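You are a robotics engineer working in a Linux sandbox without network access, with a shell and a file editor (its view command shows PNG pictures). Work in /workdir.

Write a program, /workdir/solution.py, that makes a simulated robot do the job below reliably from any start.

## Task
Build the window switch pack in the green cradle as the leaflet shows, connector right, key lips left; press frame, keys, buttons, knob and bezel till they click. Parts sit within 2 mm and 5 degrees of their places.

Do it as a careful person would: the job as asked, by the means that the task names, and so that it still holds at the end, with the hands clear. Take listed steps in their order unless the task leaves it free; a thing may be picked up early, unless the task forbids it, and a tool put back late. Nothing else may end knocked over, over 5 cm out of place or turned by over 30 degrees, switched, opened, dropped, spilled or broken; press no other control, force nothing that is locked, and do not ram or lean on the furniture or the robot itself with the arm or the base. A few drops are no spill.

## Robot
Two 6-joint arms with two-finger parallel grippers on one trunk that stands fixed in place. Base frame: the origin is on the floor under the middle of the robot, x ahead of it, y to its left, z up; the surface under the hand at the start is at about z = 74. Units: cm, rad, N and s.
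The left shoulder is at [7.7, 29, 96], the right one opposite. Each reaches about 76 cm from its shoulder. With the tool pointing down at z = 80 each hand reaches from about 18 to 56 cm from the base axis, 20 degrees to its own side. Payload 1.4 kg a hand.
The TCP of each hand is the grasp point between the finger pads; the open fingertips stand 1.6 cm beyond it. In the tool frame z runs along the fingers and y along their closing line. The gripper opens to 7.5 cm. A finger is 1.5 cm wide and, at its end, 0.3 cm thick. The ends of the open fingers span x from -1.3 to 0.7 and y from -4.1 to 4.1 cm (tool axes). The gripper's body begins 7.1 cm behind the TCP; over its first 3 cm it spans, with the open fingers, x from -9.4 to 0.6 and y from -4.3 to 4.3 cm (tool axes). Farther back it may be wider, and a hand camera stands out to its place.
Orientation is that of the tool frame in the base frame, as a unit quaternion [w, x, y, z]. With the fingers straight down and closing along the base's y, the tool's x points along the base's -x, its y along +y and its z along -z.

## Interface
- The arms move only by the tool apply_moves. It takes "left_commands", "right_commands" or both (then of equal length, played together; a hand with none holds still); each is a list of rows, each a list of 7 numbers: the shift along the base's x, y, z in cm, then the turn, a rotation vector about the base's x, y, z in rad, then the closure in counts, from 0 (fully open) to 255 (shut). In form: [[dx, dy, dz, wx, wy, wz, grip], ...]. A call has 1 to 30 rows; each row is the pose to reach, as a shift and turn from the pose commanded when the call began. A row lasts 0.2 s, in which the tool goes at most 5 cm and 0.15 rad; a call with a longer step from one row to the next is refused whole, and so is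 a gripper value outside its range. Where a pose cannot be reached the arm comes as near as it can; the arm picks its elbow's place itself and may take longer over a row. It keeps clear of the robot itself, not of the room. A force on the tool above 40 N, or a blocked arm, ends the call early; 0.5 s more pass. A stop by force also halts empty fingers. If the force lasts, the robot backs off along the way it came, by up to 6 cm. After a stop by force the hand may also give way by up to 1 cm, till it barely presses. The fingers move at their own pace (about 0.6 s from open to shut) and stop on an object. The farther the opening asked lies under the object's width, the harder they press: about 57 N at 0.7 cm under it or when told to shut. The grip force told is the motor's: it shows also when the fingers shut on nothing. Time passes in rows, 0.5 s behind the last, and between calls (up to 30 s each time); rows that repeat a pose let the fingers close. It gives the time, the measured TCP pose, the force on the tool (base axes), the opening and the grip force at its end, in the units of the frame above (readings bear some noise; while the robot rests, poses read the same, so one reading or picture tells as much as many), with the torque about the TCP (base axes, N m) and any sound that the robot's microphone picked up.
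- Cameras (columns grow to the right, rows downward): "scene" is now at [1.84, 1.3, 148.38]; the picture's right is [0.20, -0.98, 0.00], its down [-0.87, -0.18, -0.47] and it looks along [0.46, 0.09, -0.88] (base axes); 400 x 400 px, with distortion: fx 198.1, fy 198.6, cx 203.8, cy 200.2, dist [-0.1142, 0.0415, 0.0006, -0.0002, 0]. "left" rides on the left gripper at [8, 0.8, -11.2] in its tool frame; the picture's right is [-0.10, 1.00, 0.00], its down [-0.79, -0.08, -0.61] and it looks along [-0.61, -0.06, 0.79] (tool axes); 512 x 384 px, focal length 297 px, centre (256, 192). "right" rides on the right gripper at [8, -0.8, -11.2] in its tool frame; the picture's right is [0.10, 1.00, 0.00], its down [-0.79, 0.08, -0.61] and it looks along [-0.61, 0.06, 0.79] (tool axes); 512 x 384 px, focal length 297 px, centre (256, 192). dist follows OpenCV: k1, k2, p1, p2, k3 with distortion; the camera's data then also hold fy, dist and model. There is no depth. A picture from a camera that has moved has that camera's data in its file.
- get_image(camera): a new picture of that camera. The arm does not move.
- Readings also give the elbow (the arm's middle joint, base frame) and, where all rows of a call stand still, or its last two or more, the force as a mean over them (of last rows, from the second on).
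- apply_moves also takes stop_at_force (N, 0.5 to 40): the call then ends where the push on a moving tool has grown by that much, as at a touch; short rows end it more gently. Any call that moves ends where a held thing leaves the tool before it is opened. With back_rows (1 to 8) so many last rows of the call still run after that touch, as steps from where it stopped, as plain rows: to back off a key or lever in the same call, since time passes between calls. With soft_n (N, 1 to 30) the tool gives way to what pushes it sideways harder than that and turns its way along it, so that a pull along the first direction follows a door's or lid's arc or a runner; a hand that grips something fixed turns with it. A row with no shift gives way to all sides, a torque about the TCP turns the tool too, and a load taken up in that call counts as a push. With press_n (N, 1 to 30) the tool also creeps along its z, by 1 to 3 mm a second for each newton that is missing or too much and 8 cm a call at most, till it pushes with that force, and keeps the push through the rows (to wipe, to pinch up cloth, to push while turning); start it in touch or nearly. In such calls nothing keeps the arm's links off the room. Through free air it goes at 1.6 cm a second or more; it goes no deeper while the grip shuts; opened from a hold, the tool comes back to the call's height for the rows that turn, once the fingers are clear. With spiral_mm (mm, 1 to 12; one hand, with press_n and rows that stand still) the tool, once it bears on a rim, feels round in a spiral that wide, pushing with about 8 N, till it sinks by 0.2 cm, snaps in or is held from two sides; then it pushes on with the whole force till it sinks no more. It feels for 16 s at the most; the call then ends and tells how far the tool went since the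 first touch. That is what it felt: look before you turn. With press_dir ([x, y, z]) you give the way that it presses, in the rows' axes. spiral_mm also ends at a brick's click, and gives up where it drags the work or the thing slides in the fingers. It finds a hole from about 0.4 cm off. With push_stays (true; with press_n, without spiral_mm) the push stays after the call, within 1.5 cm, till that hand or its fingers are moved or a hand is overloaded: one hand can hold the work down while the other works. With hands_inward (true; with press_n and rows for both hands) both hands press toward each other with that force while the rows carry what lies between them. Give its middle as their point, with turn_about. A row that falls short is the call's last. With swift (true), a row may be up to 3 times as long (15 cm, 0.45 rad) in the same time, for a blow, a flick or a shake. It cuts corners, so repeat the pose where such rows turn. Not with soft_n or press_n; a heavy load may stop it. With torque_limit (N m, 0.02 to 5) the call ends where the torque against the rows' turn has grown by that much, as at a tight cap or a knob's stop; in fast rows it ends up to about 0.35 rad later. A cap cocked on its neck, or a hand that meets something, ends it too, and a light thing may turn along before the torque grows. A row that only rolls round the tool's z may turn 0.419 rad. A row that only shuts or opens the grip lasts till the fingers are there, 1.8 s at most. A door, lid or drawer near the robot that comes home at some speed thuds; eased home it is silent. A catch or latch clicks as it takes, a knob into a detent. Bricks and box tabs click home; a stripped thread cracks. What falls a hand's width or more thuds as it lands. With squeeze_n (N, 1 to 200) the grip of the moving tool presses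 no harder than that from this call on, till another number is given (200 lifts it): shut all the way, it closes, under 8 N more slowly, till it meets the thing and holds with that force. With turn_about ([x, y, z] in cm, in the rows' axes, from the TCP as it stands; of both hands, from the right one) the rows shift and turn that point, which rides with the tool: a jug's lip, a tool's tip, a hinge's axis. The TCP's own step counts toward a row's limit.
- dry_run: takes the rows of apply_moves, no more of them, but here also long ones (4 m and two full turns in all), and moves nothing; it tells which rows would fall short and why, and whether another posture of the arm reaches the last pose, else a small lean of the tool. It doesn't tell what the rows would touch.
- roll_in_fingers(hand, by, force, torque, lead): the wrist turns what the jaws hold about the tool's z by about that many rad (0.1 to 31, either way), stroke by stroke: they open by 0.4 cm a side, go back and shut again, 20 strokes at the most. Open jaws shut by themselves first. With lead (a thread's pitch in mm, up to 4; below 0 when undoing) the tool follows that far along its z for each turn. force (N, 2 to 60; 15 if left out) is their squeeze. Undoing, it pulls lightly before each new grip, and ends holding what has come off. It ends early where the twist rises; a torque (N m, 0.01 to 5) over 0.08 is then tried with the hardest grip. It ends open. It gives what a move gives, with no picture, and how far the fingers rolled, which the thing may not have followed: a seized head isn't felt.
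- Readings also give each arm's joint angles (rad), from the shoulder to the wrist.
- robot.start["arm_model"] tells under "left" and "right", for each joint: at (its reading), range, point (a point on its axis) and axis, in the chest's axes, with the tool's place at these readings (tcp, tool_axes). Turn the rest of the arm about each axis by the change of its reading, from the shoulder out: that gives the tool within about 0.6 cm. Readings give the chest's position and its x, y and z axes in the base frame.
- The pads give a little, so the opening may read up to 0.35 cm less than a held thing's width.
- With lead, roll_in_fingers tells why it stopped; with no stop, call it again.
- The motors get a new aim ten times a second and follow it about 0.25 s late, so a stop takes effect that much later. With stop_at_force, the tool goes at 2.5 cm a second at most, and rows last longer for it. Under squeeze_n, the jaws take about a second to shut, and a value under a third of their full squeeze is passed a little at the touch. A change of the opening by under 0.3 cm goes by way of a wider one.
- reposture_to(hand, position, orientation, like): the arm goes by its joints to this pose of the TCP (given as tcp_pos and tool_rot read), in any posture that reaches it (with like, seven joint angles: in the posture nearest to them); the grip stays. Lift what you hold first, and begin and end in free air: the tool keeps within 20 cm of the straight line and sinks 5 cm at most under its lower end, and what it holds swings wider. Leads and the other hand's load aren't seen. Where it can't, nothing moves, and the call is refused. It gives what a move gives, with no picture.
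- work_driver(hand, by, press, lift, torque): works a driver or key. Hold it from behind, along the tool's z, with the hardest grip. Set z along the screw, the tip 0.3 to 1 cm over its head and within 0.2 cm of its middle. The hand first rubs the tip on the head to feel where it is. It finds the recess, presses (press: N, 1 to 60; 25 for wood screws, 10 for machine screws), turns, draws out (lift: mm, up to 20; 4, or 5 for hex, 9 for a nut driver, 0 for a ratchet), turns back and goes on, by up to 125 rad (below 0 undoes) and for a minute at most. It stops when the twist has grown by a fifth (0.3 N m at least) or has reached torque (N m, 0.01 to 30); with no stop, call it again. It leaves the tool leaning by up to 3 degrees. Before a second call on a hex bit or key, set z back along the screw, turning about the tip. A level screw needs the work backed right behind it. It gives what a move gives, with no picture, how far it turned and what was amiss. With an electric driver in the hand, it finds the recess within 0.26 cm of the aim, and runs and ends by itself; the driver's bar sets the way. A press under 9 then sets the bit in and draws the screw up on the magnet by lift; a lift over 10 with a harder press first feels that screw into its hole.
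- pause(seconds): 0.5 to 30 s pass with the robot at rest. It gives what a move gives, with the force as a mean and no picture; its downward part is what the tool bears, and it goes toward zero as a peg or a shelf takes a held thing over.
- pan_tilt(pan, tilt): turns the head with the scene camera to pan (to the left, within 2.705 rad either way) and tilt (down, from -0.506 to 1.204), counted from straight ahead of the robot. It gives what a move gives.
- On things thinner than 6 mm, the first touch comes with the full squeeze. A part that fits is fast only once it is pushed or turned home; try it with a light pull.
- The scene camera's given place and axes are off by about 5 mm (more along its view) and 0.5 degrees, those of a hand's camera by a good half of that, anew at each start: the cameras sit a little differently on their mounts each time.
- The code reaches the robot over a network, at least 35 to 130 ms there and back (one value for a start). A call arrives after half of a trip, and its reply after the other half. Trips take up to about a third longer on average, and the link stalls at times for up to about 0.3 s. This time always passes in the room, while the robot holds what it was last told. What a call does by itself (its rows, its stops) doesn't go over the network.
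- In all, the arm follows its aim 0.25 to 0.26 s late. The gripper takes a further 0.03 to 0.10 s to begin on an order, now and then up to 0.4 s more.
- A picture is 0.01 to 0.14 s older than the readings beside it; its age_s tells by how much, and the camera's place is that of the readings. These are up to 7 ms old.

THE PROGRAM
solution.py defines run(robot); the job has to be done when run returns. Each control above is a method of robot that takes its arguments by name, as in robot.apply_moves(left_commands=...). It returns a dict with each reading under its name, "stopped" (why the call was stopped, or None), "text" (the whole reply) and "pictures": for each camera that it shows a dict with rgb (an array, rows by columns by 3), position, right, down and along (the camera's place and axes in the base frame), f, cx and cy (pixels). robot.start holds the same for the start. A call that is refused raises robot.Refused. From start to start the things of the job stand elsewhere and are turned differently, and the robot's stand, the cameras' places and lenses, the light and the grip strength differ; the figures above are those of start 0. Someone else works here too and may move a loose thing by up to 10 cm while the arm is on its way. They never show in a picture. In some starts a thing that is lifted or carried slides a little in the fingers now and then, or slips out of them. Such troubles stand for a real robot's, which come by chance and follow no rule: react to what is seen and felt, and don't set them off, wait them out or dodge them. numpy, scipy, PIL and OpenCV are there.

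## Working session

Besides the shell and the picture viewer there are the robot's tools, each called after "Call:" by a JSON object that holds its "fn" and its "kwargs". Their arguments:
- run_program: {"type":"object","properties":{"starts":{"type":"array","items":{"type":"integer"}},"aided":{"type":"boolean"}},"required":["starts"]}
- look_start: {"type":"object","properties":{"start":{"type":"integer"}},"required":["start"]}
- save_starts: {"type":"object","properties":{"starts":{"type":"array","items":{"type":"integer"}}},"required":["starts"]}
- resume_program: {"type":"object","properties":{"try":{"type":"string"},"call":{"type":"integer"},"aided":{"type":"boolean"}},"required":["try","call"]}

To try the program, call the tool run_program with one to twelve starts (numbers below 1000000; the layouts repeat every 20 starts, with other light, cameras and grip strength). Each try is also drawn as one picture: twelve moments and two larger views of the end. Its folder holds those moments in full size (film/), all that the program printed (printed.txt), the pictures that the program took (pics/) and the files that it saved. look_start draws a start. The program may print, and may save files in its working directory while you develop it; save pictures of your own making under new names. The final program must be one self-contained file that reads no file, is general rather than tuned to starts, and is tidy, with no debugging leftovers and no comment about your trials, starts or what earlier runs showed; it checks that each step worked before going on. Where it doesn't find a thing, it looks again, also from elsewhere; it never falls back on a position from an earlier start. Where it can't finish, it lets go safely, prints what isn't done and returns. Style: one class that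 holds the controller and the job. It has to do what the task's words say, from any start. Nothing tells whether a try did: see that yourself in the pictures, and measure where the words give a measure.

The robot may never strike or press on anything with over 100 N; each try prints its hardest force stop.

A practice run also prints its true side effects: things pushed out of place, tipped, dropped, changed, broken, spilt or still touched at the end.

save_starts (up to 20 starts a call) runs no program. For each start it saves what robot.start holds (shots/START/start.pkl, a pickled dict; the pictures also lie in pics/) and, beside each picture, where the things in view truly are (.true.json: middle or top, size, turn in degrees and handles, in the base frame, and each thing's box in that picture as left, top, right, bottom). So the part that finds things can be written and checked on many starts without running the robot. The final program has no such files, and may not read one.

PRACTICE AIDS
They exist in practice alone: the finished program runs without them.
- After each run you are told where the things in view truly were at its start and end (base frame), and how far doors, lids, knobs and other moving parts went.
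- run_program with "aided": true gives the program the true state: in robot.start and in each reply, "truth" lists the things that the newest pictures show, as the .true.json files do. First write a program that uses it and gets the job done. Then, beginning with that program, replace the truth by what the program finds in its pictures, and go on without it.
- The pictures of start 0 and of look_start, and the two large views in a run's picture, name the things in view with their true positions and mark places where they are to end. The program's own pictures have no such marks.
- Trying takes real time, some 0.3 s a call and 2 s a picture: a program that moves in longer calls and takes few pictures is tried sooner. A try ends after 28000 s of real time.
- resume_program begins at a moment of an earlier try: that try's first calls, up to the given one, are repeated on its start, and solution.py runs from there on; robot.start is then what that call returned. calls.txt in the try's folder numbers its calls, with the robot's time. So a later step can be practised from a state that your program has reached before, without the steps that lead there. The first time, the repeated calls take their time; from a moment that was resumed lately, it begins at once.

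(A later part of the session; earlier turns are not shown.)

View /tmp/m.png

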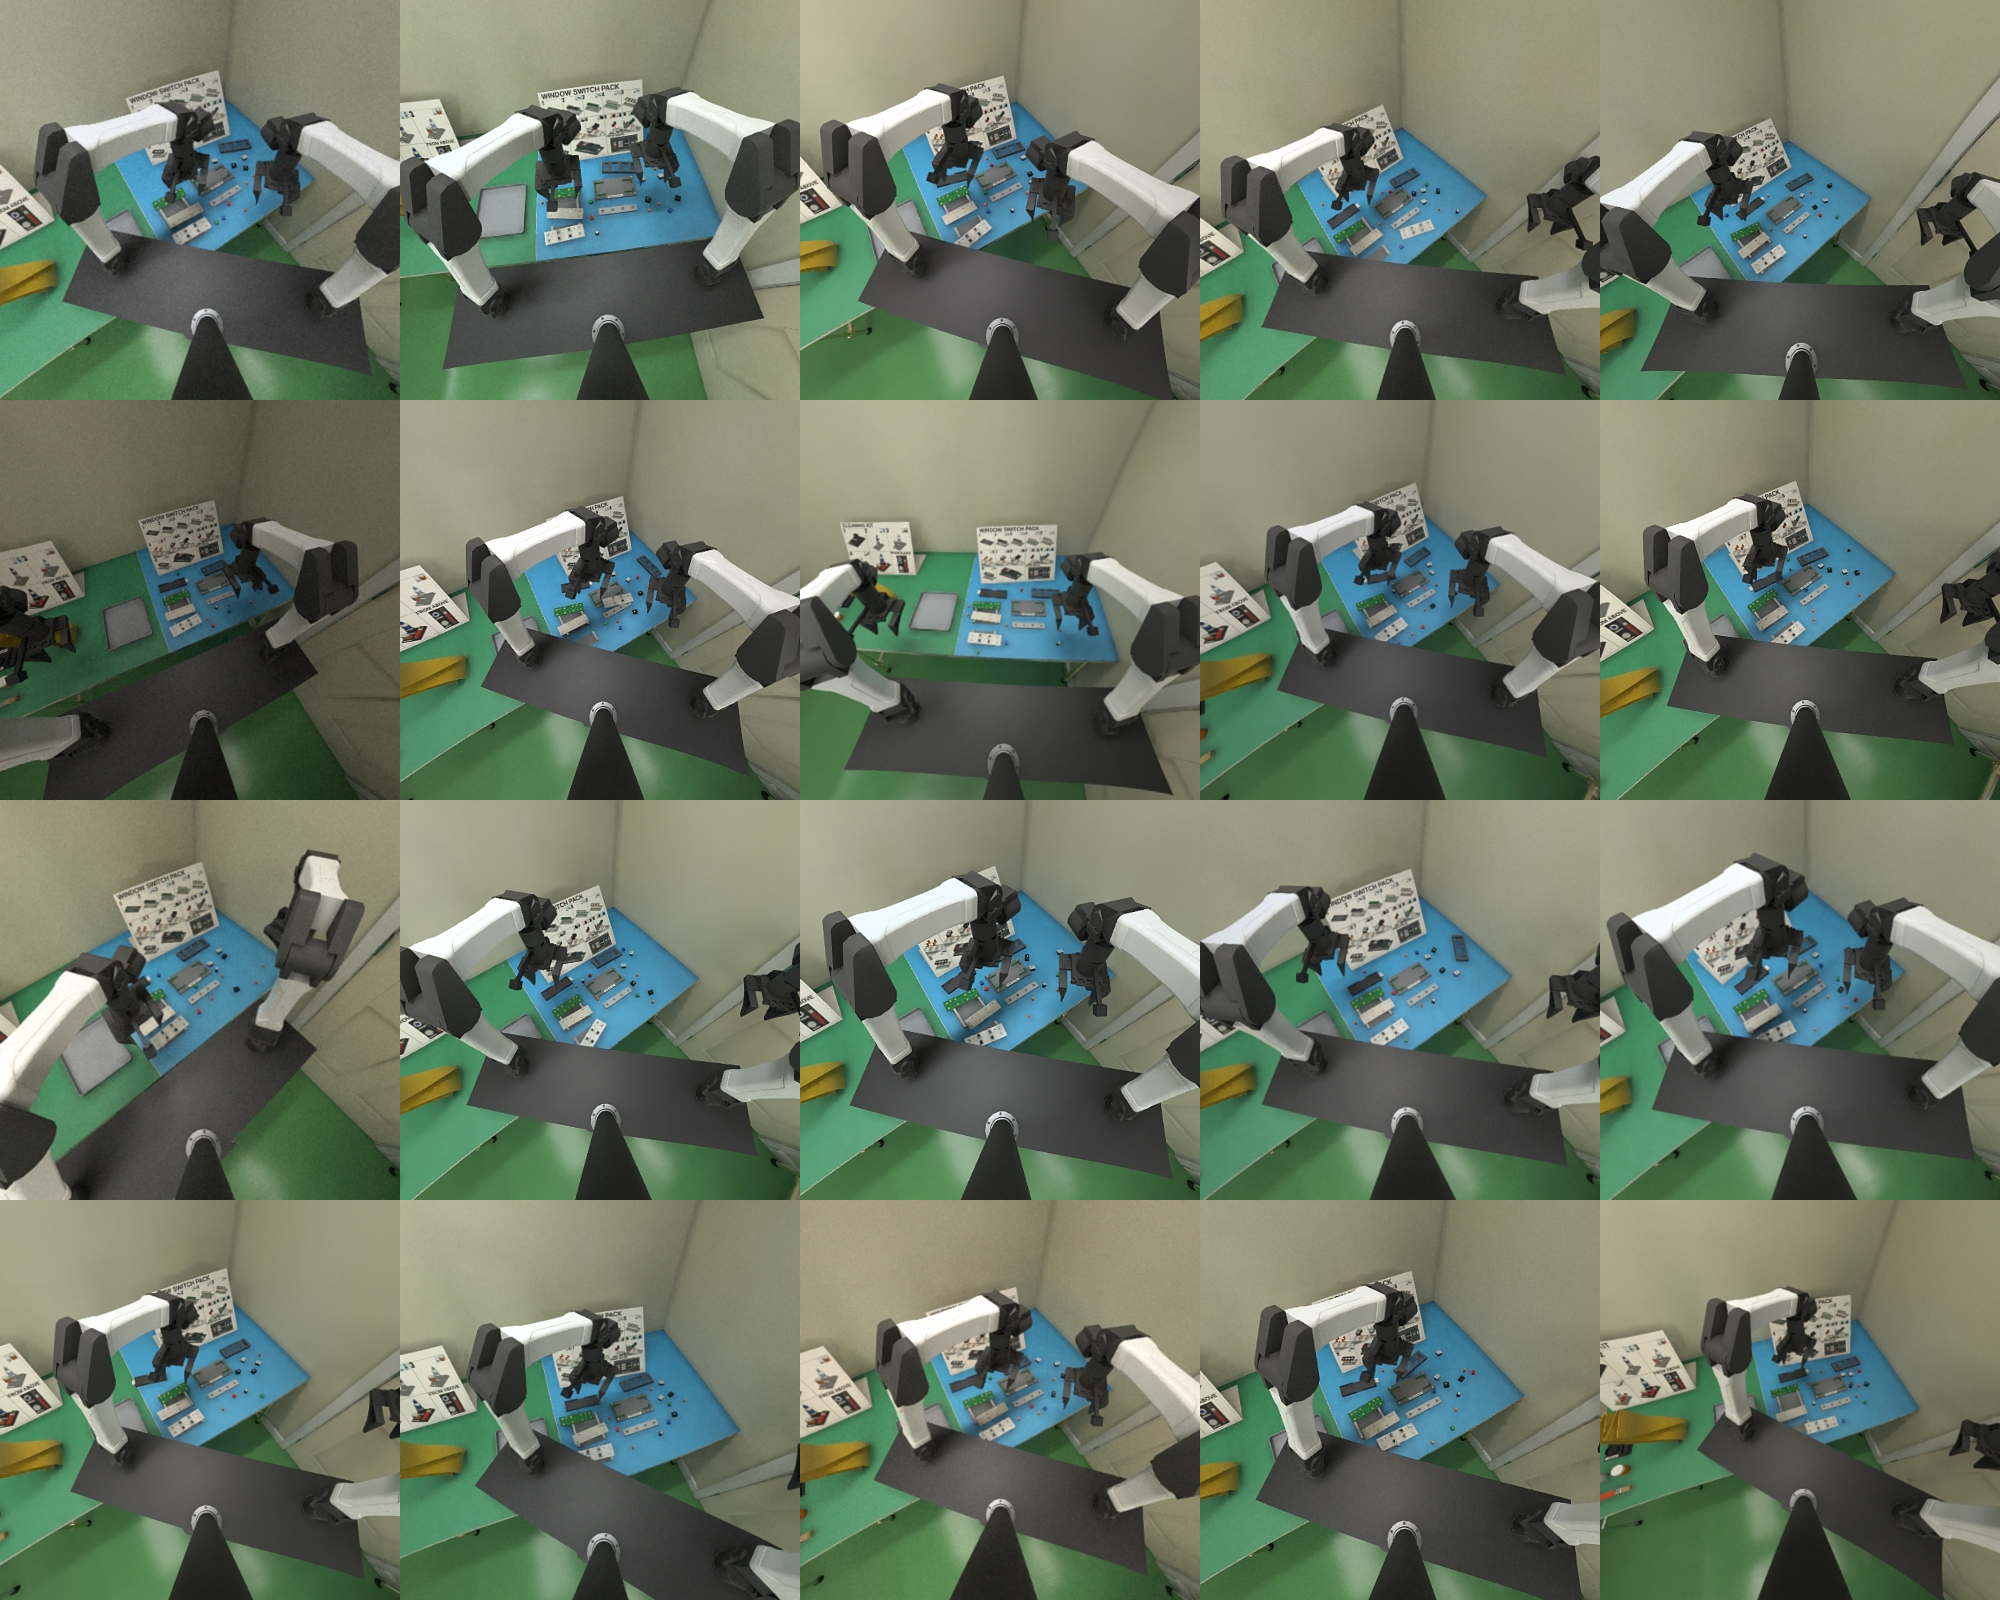

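```bash
cd /workdir; python3 -c "
import json,glob
names=set()
for s in range(20):
    T={}
    for c in ['scene','left','right']:
        d=json.load(open(f'shots/{s}/pics/000_{c}.true.json'))
        for t in d['things']:
            T[(t['name'],tuple(t.get('centre',t.get('top',[]))))]=t
            names.add((t['name'],tuple(t.get('size',[]))))
            if 'foot_top_z' not in t or t.get('tilt',0)!=0: print('ODD',s,t)
    if s<13: continue
    print('start',s)
    print('  '+' | '.join(f\"{t['name'].split()[0][:3]}{t['name'].split()[-1][:4]} {t['centre'][0]:.0f},{t['centre'][1]:.0f},{t.get('foot_top_z',[0])[0]} y{t.get('yaw',0):.0f}\" for t in T.values()))
print(names)
"
python3 -c "
from PIL import Image
W=Image.new('RGB',(2048,768))
W.paste(Image.open('shots/0/pics/000_left.png').resize((1024,768),Image.LANCZOS).rotate(180),(0,0))
W.paste(Image.open('shots/0/pics/000_right.png').resize((1024,768),Image.LANCZOS).rotate(180),(1024,0))
W.save('/tmp/m.png')
"
```

```text
ODD 2 {'name': 'white guide frame', 'centre': [23.8, 19.1, 75.3], 'size': [14.8, 5.0, 1.4], 'yaw': -35.0, 'tilt': 5, 'foot_top_z': [74.0, 76.6], 'box': [154, 219, 192, 247]}
ODD 2 {'name': 'white guide frame', 'centre': [23.8, 19.1, 75.3], 'size': [14.8, 5.0, 1.4], 'yaw': -35.0, 'tilt': 5, 'foot_top_z': [74.0, 76.6], 'box': [133, 0, 209, 69]}
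ODD 2 {'name': 'white guide frame', 'centre': [23.8, 19.1, 75.3], 'size': [14.8, 5.0, 1.4], 'yaw': -35.0, 'tilt': 5, 'foot_top_z': [74.0, 76.6], 'box': [437, 39, 512, 130]}
ODD 3 {'name': 'green circuit board', 'centre': [29.5, 28.3, 75.2], 'size': [14.2, 4.4, 0.2], 'yaw': -45.0, 'tilt': 6, 'foot_top_z': [74.3, 76.0], 'box': [132, 220, 166, 244]}
ODD 3 {'name': 'green circuit board', 'centre': [29.5, 28.3, 75.2], 'size': [14.2, 4.4, 0.2], 'yaw': -45.0, 'tilt': 6, 'foot_top_z': [74.3, 76.0], 'box': [260, 0, 355, 73]}
ODD 3 {'name': 'green circuit board', 'centre': [29.5, 28.3, 75.2], 'size': [14.2, 4.4, 0.2], 'yaw': -45.0, 'tilt': 6, 'foot_top_z': [74.3, 76.0]}
ODD 6 {'name': 'white guide frame', 'centre': [44.0, 5.2, 75.6], 'size': [14.8, 5.0, 1.4], 'yaw': 120.0, 'tilt': 1, 'foot_top_z': [74.8, 76.3], 'box': [202, 192, 234, 208]}
ODD 6 {'name': 'white guide frame', 'centre': [44.0, 5.2, 75.6], 'size': [14.8, 5.0, 1.4], 'yaw': 120.0, 'tilt': 1, 'foot_top_z': [74.8, 76.3], 'box': [176, 124, 266, 202]}
ODD 6 {'name': 'white guide frame', 'centre': [44.0, 5.2, 75.6], 'size': [14.8, 5.0, 1.4], 'yaw': 120.0, 'tilt': 1, 'foot_top_z': [74.8, 76.3], 'box': [303, 140, 423, 210]}
ODD 8 {'name': 'orange pusher', 'centre': [48.7, 0.1, 74.4], 'size': [0.8, 0.8, 2.0], 'yaw': 120.0, 'tilt': 90, 'foot_top_z': [74.0, 74.8]}
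ODD 8 {'name': 'orange pusher', 'centre': [48.7, 0.1, 74.4], 'size': [0.8, 0.8, 2.0], 'yaw': 120.0, 'tilt': 90, 'foot_top_z': [74.0, 74.8], 'box': [138, 179, 154, 193]}
ODD 8 {'name': 'orange pusher', 'centre': [48.7, 0.1, 74.4], 'size': [0.8, 0.8, 2.0], 'yaw': 120.0, 'tilt': 90, 'foot_top_z': [74.0, 74.8]}
ODD 12 {'name': 'silicone key pad', 'centre': [30.5, 14.1, 75.3], 'size': [14.2, 4.4, 0.4], 'yaw': -43.0, 'tilt': 6, 'foot_top_z': [74.3, 76.3], 'box': [165, 199, 201, 230]}
ODD 12 {'name': 'silicone key pad', 'centre': [30.5, 14.1, 75.3], 'size': [14.2, 4.4, 0.4], 'yaw': -43.0, 'tilt': 6, 'foot_top_z': [74.3, 76.3], 'box': [237, 0, 351, 113]}
ODD 12 {'name': 'silicone key pad', 'centre': [30.5, 14.1, 75.3], 'size': [14.2, 4.4, 0.4], 'yaw': -43.0, 'tilt': 6, 'foot_top_z': [74.3, 76.3], 'box': [430, 68, 512, 148]}
ODD 13 {'name': 'door', 'centre': [19.2, -82.9, 99.9], 'handles': [[-5.7, -96.4, 97.8]], 'moves': 'turns', 'axis': [0.0, 0.0, -1.0], 'pivot': [45.2, -53.5, 100.0], 'now': 0.0, 'shut_open': [0.0, 100.0], 'box': [284, 189, 410, 360]}
ODD 13 {'name': 'door', 'centre': [19.2, -82.9, 99.9], 'handles': [[-5.7, -96.4, 97.8]], 'moves': 'turns', 'axis': [0.0, 0.0, -1.0], 'pivot': [45.2, -53.5, 100.0], 'now': 0.0, 'shut_open': [0.0, 100.0]}
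ODD 13 {'name': 'door', 'centre': [19.2, -82.9, 99.9], 'handles': [[-5.7, -96.4, 97.8]], 'moves': 'turns', 'axis': [0.0, 0.0, -1.0], 'pivot': [45.2, -53.5, 100.0], 'now': 0.0, 'shut_open': [0.0, 100.0], 'box': [0, 0, 216, 384]}
start 13
  darhous 44,26,74.0 y-47 | greboar 37,23,75.3 y-49 | silpad 32,18,75.3 y-47 | orapush 37,1,74.0 y-66 | orapush 50,28,74.0 y74 | whifram 24,11,75.0 y-45 | silkey 63,1,74.0 y-59 | silkey 56,-13,74.0 y-45 | blakey 67,-1,74.0 y-20 | blakey 56,-6,74.0 y-45 | redbutt 41,13,74.0 y73 | blubutt 65,6,74.0 y-149 | grebeze 71,-14,74.0 y11 | gretray 14,38,74.0 y-45 | lealeaf 71,25,74.0 y-47 | doodoor 19,-83,0 y0
start 14
  darhous 43,28,74.0 y-38 | greboar 33,26,75.3 y-46 | silpad 27,20,75.3 y-48 | orapush 39,-3,74.0 y38 | orapush 35,-10,74.0 y128 | orapush 25,1,74.0 y-16 | orapush 45,1,74.0 y-5 | whifram 21,15,75.0 y-55 | silkey 58,4,74.0 y-40 | silkey 61,-19,74.0 y-158 | blakey 43,-8,74.0 y-32 | blakey 63,-10,74.0 y121 | redbutt 39,-14,74.0 y-28 | blubutt 54,1,74.0 y28 | grebutt 48,-6,74.0 y86 | blaknob 32,5,74.0 y121
ODD 15 {'name': 'silicone key pad', 'centre': [31.6, 22.7, 75.2], 'size': [14.2, 4.4, 0.4], 'yaw': -43.0, 'tilt': 6, 'foot_top_z': [74.3, 76.2], 'box': [157, 198, 191, 221]}
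ODD 15 {'name': 'silicone key pad', 'centre': [31.6, 22.7, 75.2], 'size': [14.2, 4.4, 0.4], 'yaw': -43.0, 'tilt': 6, 'foot_top_z': [74.3, 76.2], 'box': [221, 0, 341, 108]}
ODD 15 {'name': 'silicone key pad', 'centre': [31.6, 22.7, 75.2], 'size': [14.2, 4.4, 0.4], 'yaw': -43.0, 'tilt': 6, 'foot_top_z': [74.3, 76.2]}
start 15
  darhous 44,39,74.0 y118 | greboar 39,25,75.3 y-41 | silpad 32,23,74.3 y-43 | orapush 36,3,74.0 y149 | orapush 56,22,74.0 y-43 | orapush 47,10,74.0 y75 | whifram 27,16,75.0 y-42 | silkey 64,-2,74.0 y-22 | silkey 64,-9,74.0 y74 | blakey 57,-0,74.0 y119 | blakey 59,-8,74.0 y-37 | redbutt 44,-1,74.0 y-130 | blubutt 60,25,74.0 y-110 | grebutt 47,-13,74.0 y-67 | blaknob 47,-5,74.0 y167 | grebeze 71,3,74.0 y-44
ODD 16 {'name': 'green circuit board', 'centre': [31.1, 30.0, 75.2], 'size': [14.2, 4.4, 0.2], 'yaw': -45.0, 'tilt': 6, 'foot_top_z': [74.3, 76.1], 'box': [159, 210, 194, 227]}
ODD 16 {'name': 'green circuit board', 'centre': [31.1, 30.0, 75.2], 'size': [14.2, 4.4, 0.2], 'yaw': -45.0, 'tilt': 6, 'foot_top_z': [74.3, 76.1], 'box': [256, 0, 396, 107]}
ODD 16 {'name': 'green circuit board', 'centre': [31.1, 30.0, 75.2], 'size': [14.2, 4.4, 0.2], 'yaw': -45.0, 'tilt': 6, 'foot_top_z': [74.3, 76.1]}
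start 16
  darhous 39,32,74.0 y-49 | greboar 31,30,74.3 y-45 | silpad 28,22,75.3 y-39 | orapush 60,-9,74.0 y104 | orapush 30,4,74.0 y-130 | orapush 37,18,74.0 y15 | whifram 21,16,75.0 y-49 | silkey 56,1,74.0 y-18 | silkey 65,4,74.0 y-53 | blakey 51,-7,74.0 y-59 | blakey 60,-2,74.0 y-30 | redbutt 34,13,74.0 y-140 | blubutt 46,-6,74.0 y14 | grebutt 55,-3,74.0 y-173 | blaknob 40,-4,74.0 y74 | grebeze 60,14,74.0 y-42
ODD 17 {'name': 'silicone key pad', 'centre': [30.4, 14.3, 75.3], 'size': [14.2, 4.4, 0.4], 'yaw': -44.0, 'tilt': 6, 'foot_top_z': [74.3, 76.2], 'box': [175, 202, 209, 226]}
ODD 17 {'name': 'silicone key pad', 'centre': [30.4, 14.3, 75.3], 'size': [14.2, 4.4, 0.4], 'yaw': -44.0, 'tilt': 6, 'foot_top_z': [74.3, 76.2], 'box': [226, 0, 337, 115]}
ODD 17 {'name': 'silicone key pad', 'centre': [30.4, 14.3, 75.3], 'size': [14.2, 4.4, 0.4], 'yaw': -44.0, 'tilt': 6, 'foot_top_z': [74.3, 76.2], 'box': [445, 74, 512, 142]}
start 17
  darhous 42,31,74.0 y-50 | greboar 35,22,75.3 y-50 | silpad 30,14,74.3 y-44 | orapush 36,-6,74.0 y-118 | orapush 53,22,74.0 y-81 | orapush 56,-9,74.0 y-168 | orapush 31,2,74.0 y32 | whifram 24,10,75.0 y-43 | silkey 66,1,74.0 y69 | silkey 66,-9,74.0 y118 | blakey 48,-10,74.0 y179 | blakey 60,-13,74.0 y-102 | redbutt 39,-2,74.0 y-121 | blubutt 40,-8,74.0 y130 | grebutt 48,21,74.0 y69 | blaknob 46,-16,74.0 y-7
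ODD 18 {'name': 'silicone key pad', 'centre': [27.5, 18.2, 75.3], 'size': [14.2, 4.4, 0.4], 'yaw': -44.0, 'tilt': 6, 'foot_top_z': [74.3, 76.3], 'box': [161, 211, 199, 240]}
ODD 18 {'name': 'white guide frame', 'centre': [25.0, 10.9, 75.6], 'size': [14.8, 5.0, 1.4], 'yaw': -45.0, 'tilt': 7, 'foot_top_z': [74.0, 77.3], 'box': [176, 223, 218, 251]}
ODD 18 {'name': 'door', 'centre': [15.7, -79.3, 99.9], 'handles': [[-9.2, -92.9, 97.8]], 'moves': 'turns', 'axis': [0.0, 0.0, -1.0], 'pivot': [41.7, -49.9, 100.0], 'now': 0.0, 'shut_open': [0.0, 100.0], 'box': [289, 214, 414, 412]}
ODD 18 {'name': 'silicone key pad', 'centre': [27.5, 18.2, 75.3], 'size': [14.2, 4.4, 0.4], 'yaw': -44.0, 'tilt': 6, 'foot_top_z': [74.3, 76.3], 'box': [182, 0, 254, 50]}
ODD 18 {'name': 'white guide frame', 'centre': [25.0, 10.9, 75.6], 'size': [14.8, 5.0, 1.4], 'yaw': -45.0, 'tilt': 7, 'foot_top_z': [74.0, 77.3], 'box': [100, 0, 159, 32]}
ODD 18 {'name': 'door', 'centre': [15.7, -79.3, 99.9], 'handles': [[-9.2, -92.9, 97.8]], 'moves': 'turns', 'axis': [0.0, 0.0, -1.0], 'pivot': [41.7, -49.9, 100.0], 'now': 0.0, 'shut_open': [0.0, 100.0]}
ODD 18 {'name': 'silicone key pad', 'centre': [27.5, 18.2, 75.3], 'size': [14.2, 4.4, 0.4], 'yaw': -44.0, 'tilt': 6, 'foot_top_z': [74.3, 76.3]}
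ODD 18 {'name': 'white guide frame', 'centre': [25.0, 10.9, 75.6], 'size': [14.8, 5.0, 1.4], 'yaw': -45.0, 'tilt': 7, 'foot_top_z': [74.0, 77.3]}
ODD 18 {'name': 'door', 'centre': [15.7, -79.3, 99.9], 'handles': [[-9.2, -92.9, 97.8]], 'moves': 'turns', 'axis': [0.0, 0.0, -1.0], 'pivot': [41.7, -49.9, 100.0], 'now': 0.0, 'shut_open': [0.0, 100.0], 'box': [0, 0, 255, 384]}
start 18
  darhous 42,32,74.0 y-53 | greboar 32,26,75.3 y-40 | silpad 28,18,74.3 y-44 | orapush 41,-8,74.0 y-62 | orapush 51,25,74.0 y-126 | whifram 25,11,74.0 y-45 | silkey 54,2,74.0 y-24 | silkey 68,4,74.0 y-46 | blakey 52,-2,74.0 y-69 | blakey 56,-8,74.0 y-29 | redbutt 61,-12,74.0 y-1 | blubutt 48,2,74.0 y173 | grebutt 34,-8,74.0 y-57 | blaknob 48,-8,74.0 y163 | grebeze 58,15,74.0 y-29 | doodoor 16,-79,0 y0
ODD 19 {'name': 'white guide frame', 'centre': [26.3, 6.2, 75.3], 'size': [14.8, 5.0, 1.4], 'yaw': -47.0, 'tilt': 5, 'foot_top_z': [74.0, 76.6], 'box': [205, 216, 238, 234]}
ODD 19 {'name': 'white guide frame', 'centre': [26.3, 6.2, 75.3], 'size': [14.8, 5.0, 1.4], 'yaw': -47.0, 'tilt': 5, 'foot_top_z': [74.0, 76.6], 'box': [0, 0, 40, 31]}
ODD 19 {'name': 'white guide frame', 'centre': [26.3, 6.2, 75.3], 'size': [14.8, 5.0, 1.4], 'yaw': -47.0, 'tilt': 5, 'foot_top_z': [74.0, 76.6]}
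start 19
  darhous 45,30,74.0 y-45 | greboar 34,30,74.0 y-46 | silpad 25,21,75.3 y-43 | orapush 53,18,74.0 y51 | orapush 48,-3,74.0 y118 | orapush 43,22,74.0 y108 | orapush 54,-2,74.0 y-153 | whifram 26,6,74.0 y-47 | silkey 59,4,74.0 y-38 | silkey 56,7,74.0 y-45 | blakey 52,1,74.0 y-171 | blakey 57,-6,74.0 y-94 | redbutt 63,0,74.0 y34 | grebutt 46,-8,74.0 y-18 | blaknob 34,14,74.0 y40 | grebeze 64,8,74.0 y137
{('leaflet', (42.0, 19.3, 26.5)), ('green circuit board', (14.2, 4.4, 0.2)), ('white guide frame', (14.8, 5.0, 1.4)), ('silver window key', (2.5, 1.9, 1.8)), ('grey tray', (20.6, 22.6, 2.2)), ('silicone key pad', (14.2, 4.4, 0.4)), ('door', ()), ('orange pusher', (0.8, 0.8, 2.0)), ('black window key', (2.5, 1.9, 1.8)), ('orange grease pot', (4.1, 4.1, 3.5)), ('red push button', (1.4, 1.4, 1.5)), ('green push button', (1.4, 1.4, 1.5)), ('grey trim bezel', (15.6, 5.7, 1.5)), ('dark grey housing', (16.2, 5.0, 1.8)), ('black mirror knob', (1.5, 1.5, 2.0)), ('blue push button', (1.4, 1.4, 1.5))}
```

View /tmp/m.png

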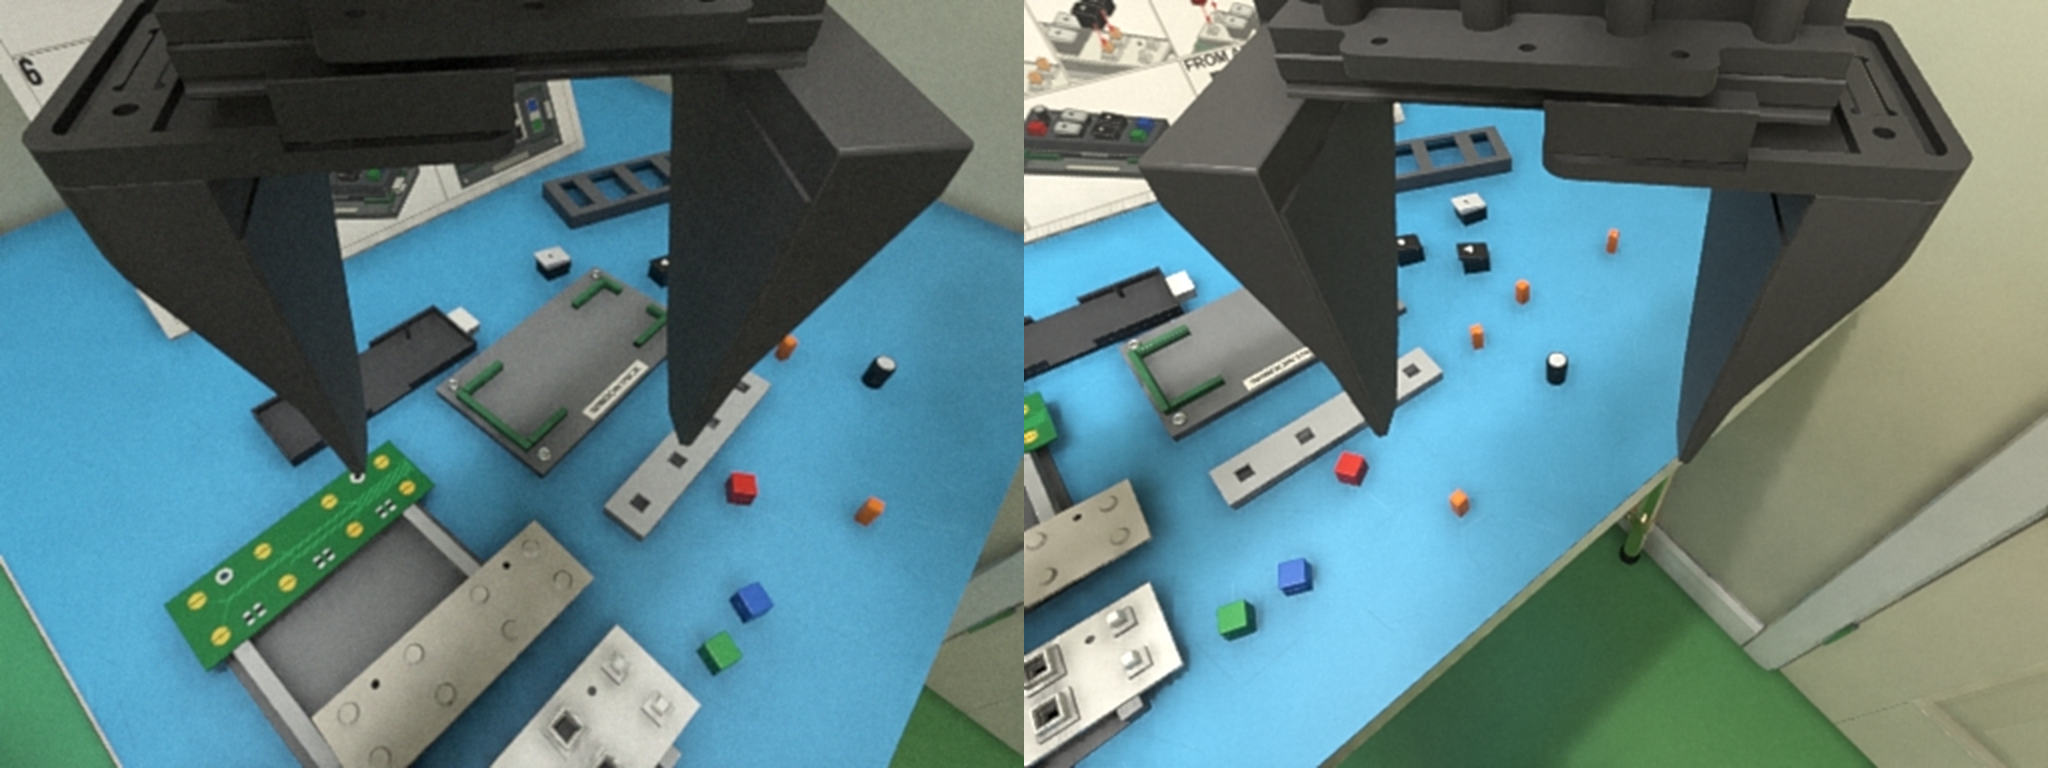

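```bash
mkdir -p /workdir/dev; cd /workdir/dev; cat > base0.py <<'EOF'
import numpy as np, pickle, os, time
from scipy.spatial.transform import Rotation as Rot
def qR(q): return Rot.from_quat([q[1],q[2],q[3],q[0]]).as_matrix()
def Rz(a): return Rot.from_rotvec([0,0,a]).as_matrix()
def Ry(a): return Rot.from_rotvec([0,a,0]).as_matrix()
def Rx(a): return Rot.from_rotvec([a,0,0]).as_matrix()
DOWN=np.diag([-1.,1,-1])
def tool(yaw,pitch=0,roll=0): return Rz(np.radians(yaw))@Ry(-np.radians(pitch))@Rx(np.radians(roll))@DOWN
class Dev:
    def __init__(s,robot):
        s.r=robot; s.last=robot.start; s.log=[]
        s.cmd={h:(np.array(s.last[h+'_tcp_pos']),qR(s.last[h+'_tool_rot'])) for h in('left','right')}
        s.grip={'left':0,'right':0}
    def pose(s,h): return np.array(s.last[h+'_tcp_pos']),qR(s.last[h+'_tool_rot'])
    def go(s,h,p,R=None,grip=None,step=3.,hold=0,**kw):
        p0,R0=s.cmd[h]; p=np.array(p,float)
        if R is None:R=R0
        if grip is not None:s.grip[h]=grip
        d=p-p0; w=Rot.from_matrix(R@R0.T).as_rotvec()
        n=int(max(1,np.ceil(np.linalg.norm(d)/step),np.ceil(np.linalg.norm(w)/.13)))
        rows=[[*(d*min(1,(i+1)/n)),*(w*min(1,(i+1)/n)),s.grip[h]] for i in range(n+hold)]
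        rows=[[float(v) for v in r] for r in rows]
        s.last=s.r.apply_moves(**{h+'_commands':rows},**kw)
        s.cmd[h]=(p,R)
        P,Q=s.pose(h)
        print('go',h,p.round(2),'err',(P-p).round(2),np.degrees(Rot.from_matrix(Q@R.T).as_rotvec()).round(2),'F',s.last[h+'_ft_force'],'gap',s.last[h+'_finger_gap'],s.last['stopped'],list(s.last.get('pictures',{})),s.last['time'])
        return s.last
    def snap(s,c,tag=''):
        o=s.r.get_image(camera=c); s.log.append((tag,c,o,dict(s.cmd))); 
        if 'left_tcp_pos' in o: s.last=o
        return o
    def save(s): pickle.dump(s.log,open('log.pkl','wb'))
EOF
cat > e1.py <<'EOF'
def run(robot):
    d=Dev(robot)
    print(os.getcwd(), [a for a in dir(robot) if not a.startswith('_')])
    o=d.go('right',[28,-35,100],tool(0)); print(o['text']); print(list(o))
    d.go('left',[28,38,100],tool(0))
    o=robot.pan_tilt(pan=0,tilt=0.9); print(o['text'])
    o=d.snap('scene'); print(o['text']); print(list(o)); print({k:v for k,v in o['pictures']['scene'].items() if k!='rgb'})
    for t in o.get('truth',[]): print(t)
    d.go('left',[45,10,100],tool(0,35)); d.snap('left')
    for z in (99,92,86):
        for y in (16,6,-4,-14):
            d.go('left',[55+(z-86)*.4,y,z],tool(0,38)); d.snap('left')
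    d.save()
EOF
cat base0.py e1.py > ../solution.py
```

```text
(no output)
```

Call:
{"fn": "look_start", "kwargs": {"start": 1}}

```text
time: 0.0
left_tcp_pos: [32.46, 8.5, 95.59]
left_tool_rot: [0.004, 0.003, 1.0, 0.002]
left_ft_force: [-0.7, 0.9, 0.2]
left_torque: [0.03, 0.02, -0.03]
left_finger_gap: 7.5
left_grip_force: 0.1
left_joint angles: [0.613, 0.4, 0.0, 1.436, 1.3, 1.578, 0.606]
left_elbow: [16.1, 22.91, 120.29]
right_tcp_pos: [34.34, -19.31, 95.59]
right_tool_rot: [0.0, -0.005, 1.0, 0.004]
right_ft_force: [0.2, 0.2, 0.5]
right_torque: [-0.01, 0.01, -0.02]
right_finger_gap: 7.5
right_grip_force: 0.0
right_joint angles: [0.312, 0.278, 0.0, 1.604, 1.257, 1.562, 0.302]
right_elbow: [14.81, -27.2, 121.4]
chest position: [-0.01, 0.01, 96.01]
chest axes: [[1.0, 0.0, 0.0], [0.0, 1.0, 0.0], [0.0, 0.0, 1.0]]
head pan, tilt: [-0.131, 1.089]
pictures: runs/002_start1/pics/000_scene.png, runs/002_start1/pics/000_right.png, runs/002_start1/pics/000_left.png
```

```bash
cd /workdir; python3 -c "
import pickle,numpy as np,cv2
d=pickle.load(open('shots/1/start.pkl','rb'))['pictures']['scene']
def ray(u,v):
    K=np.array([[d['f'],0,d['cx']],[0,d['fy'],d['cy']],[0,0,1]])
    x=cv2.undistortPoints(np.array([[[u,v]]],float),K,np.array(d['dist']))[0,0]
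    return np.array(d['right'])*x[0]+np.array(d['down'])*x[1]+np.array(d['along'])
for u,v,z in [(150,163,74),(243,152,74),(139,92,100.5),(242,80,100.5)]:
    r=ray(u,v);p=np.array(d['position']);print(p+r*(z-p[2])/r[2])
"
```

```text
[62.62944329 16.10388803 74.        ]
[ 63.41000756 -27.65688334  74.        ]
[ 76.54602548  14.60226192 100.5       ]
[ 78.89934693 -26.55203529 100.5       ]
```

```bash
cd /workdir/dev; cat > e1.py <<'EOF'
def run(robot):
    d=Dev(robot)
    print(os.getcwd(), [a for a in dir(robot) if not a.startswith('_')])
    o=d.go('right',[28,-35,100],tool(0)); print(o['text']); print(list(o))
    d.go('left',[28,38,100],tool(0))
    o=robot.pan_tilt(pan=0,tilt=0.9); print(o['text'])
    o=d.snap('scene'); print(o['text']); print(list(o)); print({k:v for k,v in o['pictures']['scene'].items() if k!='rgb'})
    for t in o.get('truth',[]): print(t)
    for h,ys,home in (('left',(8,-3),38),('right',(-10,-20),-35)):
        d.go(h,[45,ys[0],100],tool(0,35)); d.snap(h)
        for z in (101,93,85):
            for y in ys:
                d.go(h,[56+(z-74)*.57,y,z],tool(0,38)); d.snap(h)
        d.go(h,[45,ys[0],100],tool(0,35))
        d.go(h,[28,home,100],tool(0))
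    d.save()
EOF
cat base0.py e1.py > ../solution.py
```

```text
(no output)
```

Call:
{"fn": "run_program", "kwargs": {"starts": [1], "aided": true}}

```text
start 1: the program ran to its end; ended at 41 s after 36 calls; force stops 0; side effects: none; picture: runs/003_start1/film.png
truly, at the start (base frame, cm): dark grey housing middle [55.8, 13.3, 74.9], turned -94.0 degrees; green circuit board middle [46.0, 11.3, 75.4], turned -90.0 degrees; silicone key pad middle [36.6, 11.3, 75.5], turned -99.0 degrees; orange pusher middle [42.8, 20.5, 75.0], turned 120.0 degrees; orange pusher middle [33.4, -21.7, 75.0], turned 154.0 degrees; orange pusher middle [35.6, -26.1, 75.0], turned 153.0 degrees; orange pusher middle [52.7, -29.1, 75.0], turned -58.0 degrees; white guide frame middle [28.1, 12.0, 75.7], turned -84.0 degrees; silver window key middle [48.3, -22.1, 74.9], turned -78.0 degrees; silver window key middle [48.8, -30.5, 74.9], turned -74.0 degrees; black window key middle [38.3, -22.3, 74.9], turned -122.0 degrees; black window key middle [37.3, -34.7, 74.9], turned -114.0 degrees; red push button middle [33.6, 1.1, 74.7], turned -158.0 degrees; blue push button middle [32.3, -30.2, 74.7], turned -154.0 degrees; green push button middle [40.5, 0.7, 74.7], turned -128.0 degrees; black mirror knob middle [27.1, -0.2, 75.0], turned 138.0 degrees
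truly, at the end (base frame, cm): dark grey housing middle [55.8, 13.3, 74.9], turned -94.0 degrees; green circuit board middle [46.0, 11.3, 75.4], turned -90.0 degrees; silicone key pad middle [36.6, 11.3, 75.5], turned -99.0 degrees; orange pusher middle [35.6, -26.1, 75.0], turned 153.0 degrees; orange pusher middle [52.7, -29.1, 75.0], turned -58.0 degrees; white guide frame middle [28.1, 12.0, 75.7], turned -84.0 degrees; silver window key middle [48.3, -22.1, 74.9], turned -78.0 degrees; silver window key middle [48.8, -30.5, 74.9], turned -74.0 degrees; black window key middle [38.3, -22.3, 74.9], turned -122.0 degrees; black window key middle [37.3, -34.7, 74.9], turned -114.0 degrees; red push button middle [33.6, 1.1, 74.7], turned -158.0 degrees; blue push button middle [32.3, -30.2, 74.7], turned -154.0 degrees; green push button middle [40.5, 0.7, 74.7], turned -128.0 degrees; black mirror knob middle [27.1, -0.2, 75.0], turned 138.0 degrees; grey trim bezel middle [55.9, -13.7, 74.7], turned -98.0 degrees; grey tray middle [41.8, 37.5, 75.1], turned -90.0 degrees
'name': 'blue push button', 'centre': [32.3, -30.2, 74.7], 'size': [1.4, 1.4, 1.5], 'yaw': -154.0, 'tilt': 0, 'foot_top_z': [74.0, 75.5]}
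{'name': 'green push button', 'centre': [40.5, 0.7, 74.7], 'size': [1.4, 1.4, 1.5], 'yaw': -128.0, 'tilt': 0, 'foot_top_z': [74.0, 75.5]}
{'name': 'black mirror knob', 'centre': [27.1, -0.2, 75.0], 'size': [1.5, 1.5, 2.0], 'yaw': 138.0, 'tilt': 0, 'foot_top_z': [74.0, 76.0]}
go left [ 45.   8. 100.] err [-0.84  0.48 -0.25] [ 0.19  1.65 -1.38] F [-3.1, 2.3, -2.6] gap 7.5 None [] 8.8
go left [ 71.39   8.   101.  ] err [-13.38  -0.1    0.45] [-0.88 -0.54  0.79] F [-1.8, 0.3, 0.1] gap 7.5 None [] 10.6
go left [ 71.39  -3.   101.  ] err [-13.58  10.82   0.52] [-0.77 -0.17  0.46] F [-1.2, 0.7, 0.7] gap 7.5 None [] 11.4
go left [66.83  8.   93.  ] err [-14.43  10.77  -2.33] [1.08 4.75 1.1 ] F [4.9, -0.9, -0.6] gap 7.5 None [] 13.1
go left [66.83 -3.   93.  ] err [-13.62  10.4    0.03] [-1.04  0.44 -1.21] F [-5.0, 2.7, -0.9] gap 7.5 None [] 14.7
go left [62.27  8.   85.  ] err [-14.62  11.14  -2.21] [1.19 4.75 1.14] F [4.3, -1.8, -1.6] gap 7.5 None [] 16.4
go left [62.27 -3.   85.  ] err [-13.56  10.3   -0.04] [-1.29  0.3  -1.54] F [-3.4, 3.1, 0.4] gap 7.5 None [] 17.8
go left [ 45.   8. 100.] err [-12.87  10.26  -0.44] [-0.58 -0.75 -0.06] F [0.0, -1.4, 1.0] gap 7.5 None [] 20.3
go left [ 28.  38. 100.] err [-13.41  10.48  -1.02] [-0.11  0.34  1.26] F [-0.7, -1.6, -2.1] gap 7.5 None [] 23.3
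go right [ 45. -10. 100.] err [-0.89 -0.34 -0.26] [-0.13  1.65  1.16] F [-3.3, -2.1, -1.3] gap 7.5 None [] 26.1
go right [ 71.39 -10.   101.  ] err [-12.06   0.31   0.16] [ 0.91 -1.01 -0.9 ] F [-3.5, -1.6, -1.8] gap 7.5 None [] 27.8
go right [ 71.39 -20.   101.  ] err [-12.92  -0.15  -2.02] [-0.49  3.56 -1.38] F [7.0, 1.8, 2.3] gap 7.5 None [] 29.2
go right [ 66.83 -10.    93.  ] err [-13.19   0.02  -1.41] [-0.59  3.45  1.37] F [3.2, 2.7, 1.2] gap 7.5 None [] 31.1
go right [ 66.83 -20.    93.  ] err [-12.89  -0.18  -1.61] [-0.56  3.2  -1.53] F [6.3, 2.1, 0.1] gap 7.5 None [] 32.6
go right [ 62.27 -10.    85.  ] err [-1.273e+01 -1.000e-02  3.800e-01] [0.24 1.75 1.42] F [0.8, 0.1, 1.4] gap 7.5 None [] 34.2
go right [ 62.27 -20.    85.  ] err [-12.95  -0.27  -1.58] [-0.56  3.09 -1.53] F [3.4, 0.9, -1.4] gap 7.5 None [] 35.7
go right [ 45. -10. 100.] err [-12.34   0.44  -1.26] [0.17 1.65 1.74] F [-0.5, -0.6, -2.5] gap 7.5 None [] 38.2
go right [ 28. -35. 100.] err [-12.26  -0.04  -0.35] [-0.69 -0.23 -1.49] F [-0.1, 0.7, 0.2] gap 7.5 None [] 41.1
```

```bash
cd /workdir/runs/003_start1; ls . pics; head -c 5000 printed.txt; cat calls.txt | head -12; python3 -c "
from PIL import Image
import glob
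f=sorted(glob.glob('pics/*left.png')+glob.glob('pics/*right.png'))[2:]
W=Image.new('RGB',(2048,384*4))
for i,n in enumerate(f[:16]):
    W.paste(Image.open(n).rotate(180),((i%4)*512,(i//4)*384))
W.save('/tmp/m.png')
"
```

```text
.:
calls.txt
film
film.png
log.pkl
pics
printed.txt
solution.py

pics:
000_left.json
000_left.png
000_right.json
000_right.png
000_scene.json
000_scene.png
005_scene.json
005_scene.png
007_left.json
007_left.png
009_left.json
009_left.png
012_left.json
012_left.png
014_left.json
014_left.png
016_left.json
016_left.png
018_left.json
018_left.png
021_left.json
021_left.png
026_right.json
026_right.png
028_right.json
028_right.png
031_right.json
031_right.png
033_right.json
033_right.png
035_right.json
035_right.png
037_right.json
037_right.png
040_right.json
040_right.png
/workdir/runs/003_start1 ['Refused', 'start']
go right [ 28. -35. 100.] err [ 0.37  0.23 -0.28] [-0.11 -0.46 -1.83] F [1.7, 0.3, 0.6] gap 7.5 None [] 1.8
time: 1.8
left_tcp_pos: [32.48, 8.52, 95.59]
left_tool_rot: [0.004, 0.003, 1.0, 0.002]
left_ft_force: [-0.3, -1.1, -0.9]
left_torque: [-0.03, -0.01, 0.01]
left_finger_gap: 7.5
left_grip_force: 0.1
left_joint angles: [0.613, 0.4, 0.0, 1.436, 1.3, 1.578, 0.606]
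left_elbow: [16.1, 22.91, 120.29]
right_tcp_pos: [28.37, -34.77, 99.72]
right_tool_rot: [0.004, 0.016, 1.0, -0.001]
right_ft_force: [1.7, 0.3, 0.6]
right_torque: [-0.01, -0.06, -0.05]
right_finger_gap: 7.5
right_grip_force: 0.0
right_joint angles: [-0.182, -0.007, 0.0, 1.763, 1.377, 1.573, -0.15]
right_elbow: [7.81, -30.28, 122.4]
right joints allow a turn about the tool's z of: [2.443, -1.92]
chest position: [-0.01, 0.01, 96.01]
chest axes: [[1.0, 0.0, 0.0], [0.0, 1.0, 0.0], [0.0, 0.0, 1.0]]
head pan, tilt: [-0.131, 1.089]
['stopped', 'text', 'time', 'left_tcp_pos', 'left_tool_rot', 'left_ft_force', 'left_torque', 'left_finger_gap', 'left_grip_force', 'left_joint angles', 'left_elbow', 'right_tcp_pos', 'right_tool_rot', 'right_ft_force', 'right_torque', 'right_finger_gap', 'right_grip_force', 'right_joint angles', 'right_elbow', "right joints allow a turn about the tool's z of", 'chest position', 'chest axes', 'head pan, tilt', 'truth', 'pictures']
go left [ 28.  38. 100.] err [ 0.01  0.   -0.45] [0.46 0.23 1.38] F [-1.9, -0.5, -1.7] gap 7.5 None [] 4.6
time: 5.8
left_tcp_pos: [27.9, 38.06, 99.56]
left_tool_rot: [-0.004, -0.003, 1.0, 0.002]
left_ft_force: [-1.3, -1.3, -2.4]
left_torque: [0.04, 0.01, 0.04]
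left_finger_gap: 7.5
left_grip_force: 0.0
left_joint angles: [-0.295, 0.017, 0.0, 1.747, 1.384, 1.578, -0.288]
left_elbow: [8.39, 30.7, 122.41]
right_tcp_pos: [28.22, -34.89, 99.74]
right_tool_rot: [0.002, 0.006, 1.0, -0.001]
right_ft_force: [2.1, -0.4, 0.4]
right_torque: [-0.01, -0.06, -0.05]
right_finger_gap: 7.5
right_grip_force: 0.0
right_joint angles: [-0.183, -0.007, 0.0, 1.765, 1.381, 1.573, -0.171]
right_elbow: [7.81, -30.28, 122.4]
chest position: [-0.01, 0.01, 96.01]
chest axes: [[1.0, 0.0, 0.0], [0.0, 1.0, 0.0], [0.0, 0.0, 1.0]]
head pan, tilt: [0.002, 0.901]
taken
['stopped', 'text', 'taken', 'truth', 'pictures']
{'position': array([3.1700e+00, 2.0000e-02, 1.4971e+02]), 'right': array([ 0.0015, -1.    ,  0.    ]), 'down': array([-0.7841, -0.0012, -0.6206]), 'along': array([ 0.6206,  0.0009, -0.7841]), 'f': 204.3, 'cx': 203.8, 'cy': 200.2, 'fy': 204.9, 'dist': array([-0.1142,  0.0415,  0.0006, -0.0002,  0.    ]), 'model': 'radial', 'age_s': 0.04}
{'name': 'dark grey housing', 'centre': [55.8, 13.3, 74.9], 'size': [16.2, 5.0, 1.8], 'yaw': -94.0, 'tilt': 0, 'foot_top_z': [74.0, 75.8]}
{'name': 'green circuit board', 'centre': [46.0, 11.3, 75.4], 'size': [14.2, 4.4, 0.2], 'yaw': -90.0, 'tilt': 0, 'foot_top_z': [75.3, 75.5]}
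{'name': 'silicone key pad', 'centre': [36.6, 11.3, 75.5], 'size': [14.2, 4.4, 0.4], 'yaw': -99.0, 'tilt': 0, 'foot_top_z': [75.3, 75.7]}
{'name': 'orange pusher', 'centre': [42.8, 20.5, 75.0], 'size': [0.8, 0.8, 2.0], 'yaw': 120.0, 'tilt': 0, 'foot_top_z': [74.0, 76.0]}
{'name': 'orange pusher', 'centre': [33.4, -21.7, 75.0], 'size': [0.8, 0.8, 2.0], 'yaw': 154.0, 'tilt': 0, 'foot_top_z': [74.0, 76.0]}
{'name': 'orange pusher', 'centre': [35.6, -26.1, 75.0], 'size': [0.8, 0.8, 2.0], 'yaw': 153.0, 'tilt': 0, 'foot_top_z': [74.0, 76.0]}
{'name': 'orange pusher', 'centre': [52.7, -29.1, 75.0], 'size': [0.8, 0.8, 2.0], 'yaw': -58.0, 'tilt': 0, 'foot_top_z': [74.0, 76.0]}
{'name': 'white guide frame', 'centre': [28.1, 12.0, 75.7], 'size': [14.8, 5.0, 1.4], 'yaw': -84.0, 'tilt': 0, 'foot_top_z': [75.0, 76.4]}
{'name': 'silver window key', 'centre': [48.3, -22.1, 74.9], 'size': [2.5, 1.9, 1.8], 'yaw': -78.0, 'tilt': 0, 'foot_top_z': [74.0, 75.8]}
{'name': 'silver window key', 'centre': [48.8, -30.5, 74.9], 'size': [2.5, 1.9, 1.8], 'yaw': -74.0, 'tilt': 0, 'foot_top_z': [74.0, 75.8]}
{'name': 'black window key', 'centre': [38.3, -22.3, 74.9], 'size': [2.5, 1.9, 1.8], 'yaw': -122.0, 'tilt': 0, 'foot_top_z': [74.0, 75.8]}
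{'name': 'black window key', 'centre': [37.3, -34.7, 74.9], 'size': [2.5, 1.9, 1.8], 'yaw': -114.0, 'tilt': 0, 'foot_top_z': [74.0, 75.8]}
{'name': 'red push button', 'centre': [33.6, 1.1, 74.7], 'size': [1.4, 1.4, 1.5], 'yaw': -158.0, 'tilt': 0, 'foot_top_z': [74.0, 75.5]}
{'name': 'blue push button', 'centre': [32.3, -30.2, 74.7], 'size': [1.4, 1.4, 1.5], 'yaw': -154.0, 'tilt': 0, 'foot_top_z': [74.0, 75.5]}
{'name': 'green push button', 'centre': [40.5, 0.7, 74.7], 'size': [1.4, 1.4, 1.5], 'yaw': -128.0, 'tilt': 0, 'foot_top_z': [74.0, 75.5]}
{'name': 'black mirror knob', 'centre': [27.1, -0.2, 75.0], 'size': [1.5, 1.5, 2.0], 'yaw': 138.0, 'tilt': 0, 'foot_top_z': [74.0, 76.0]}
go left [ 45.   8. 100.] err [-0.84  0.48 -0.25] [ 0.19  1.65 -1.38] F [-3.1, 2.3, -2.6] gap 7.5 None [] 8.8
go left [ 71.39   8.   101.  ] err [-13.38  -0.1    0.45] [-0.88 -0.54  0.791 1.8 s apply_moves
2 4.6 s apply_moves
3 5.8 s pan_tilt
4 5.8 s get_image
5 8.8 s apply_moves
6 8.9 s get_image
7 10.6 s apply_moves
8 10.6 s get_image
9 11.4 s apply_moves
10 11.5 s get_image
11 13.1 s apply_moves
12 13.2 s get_image
```

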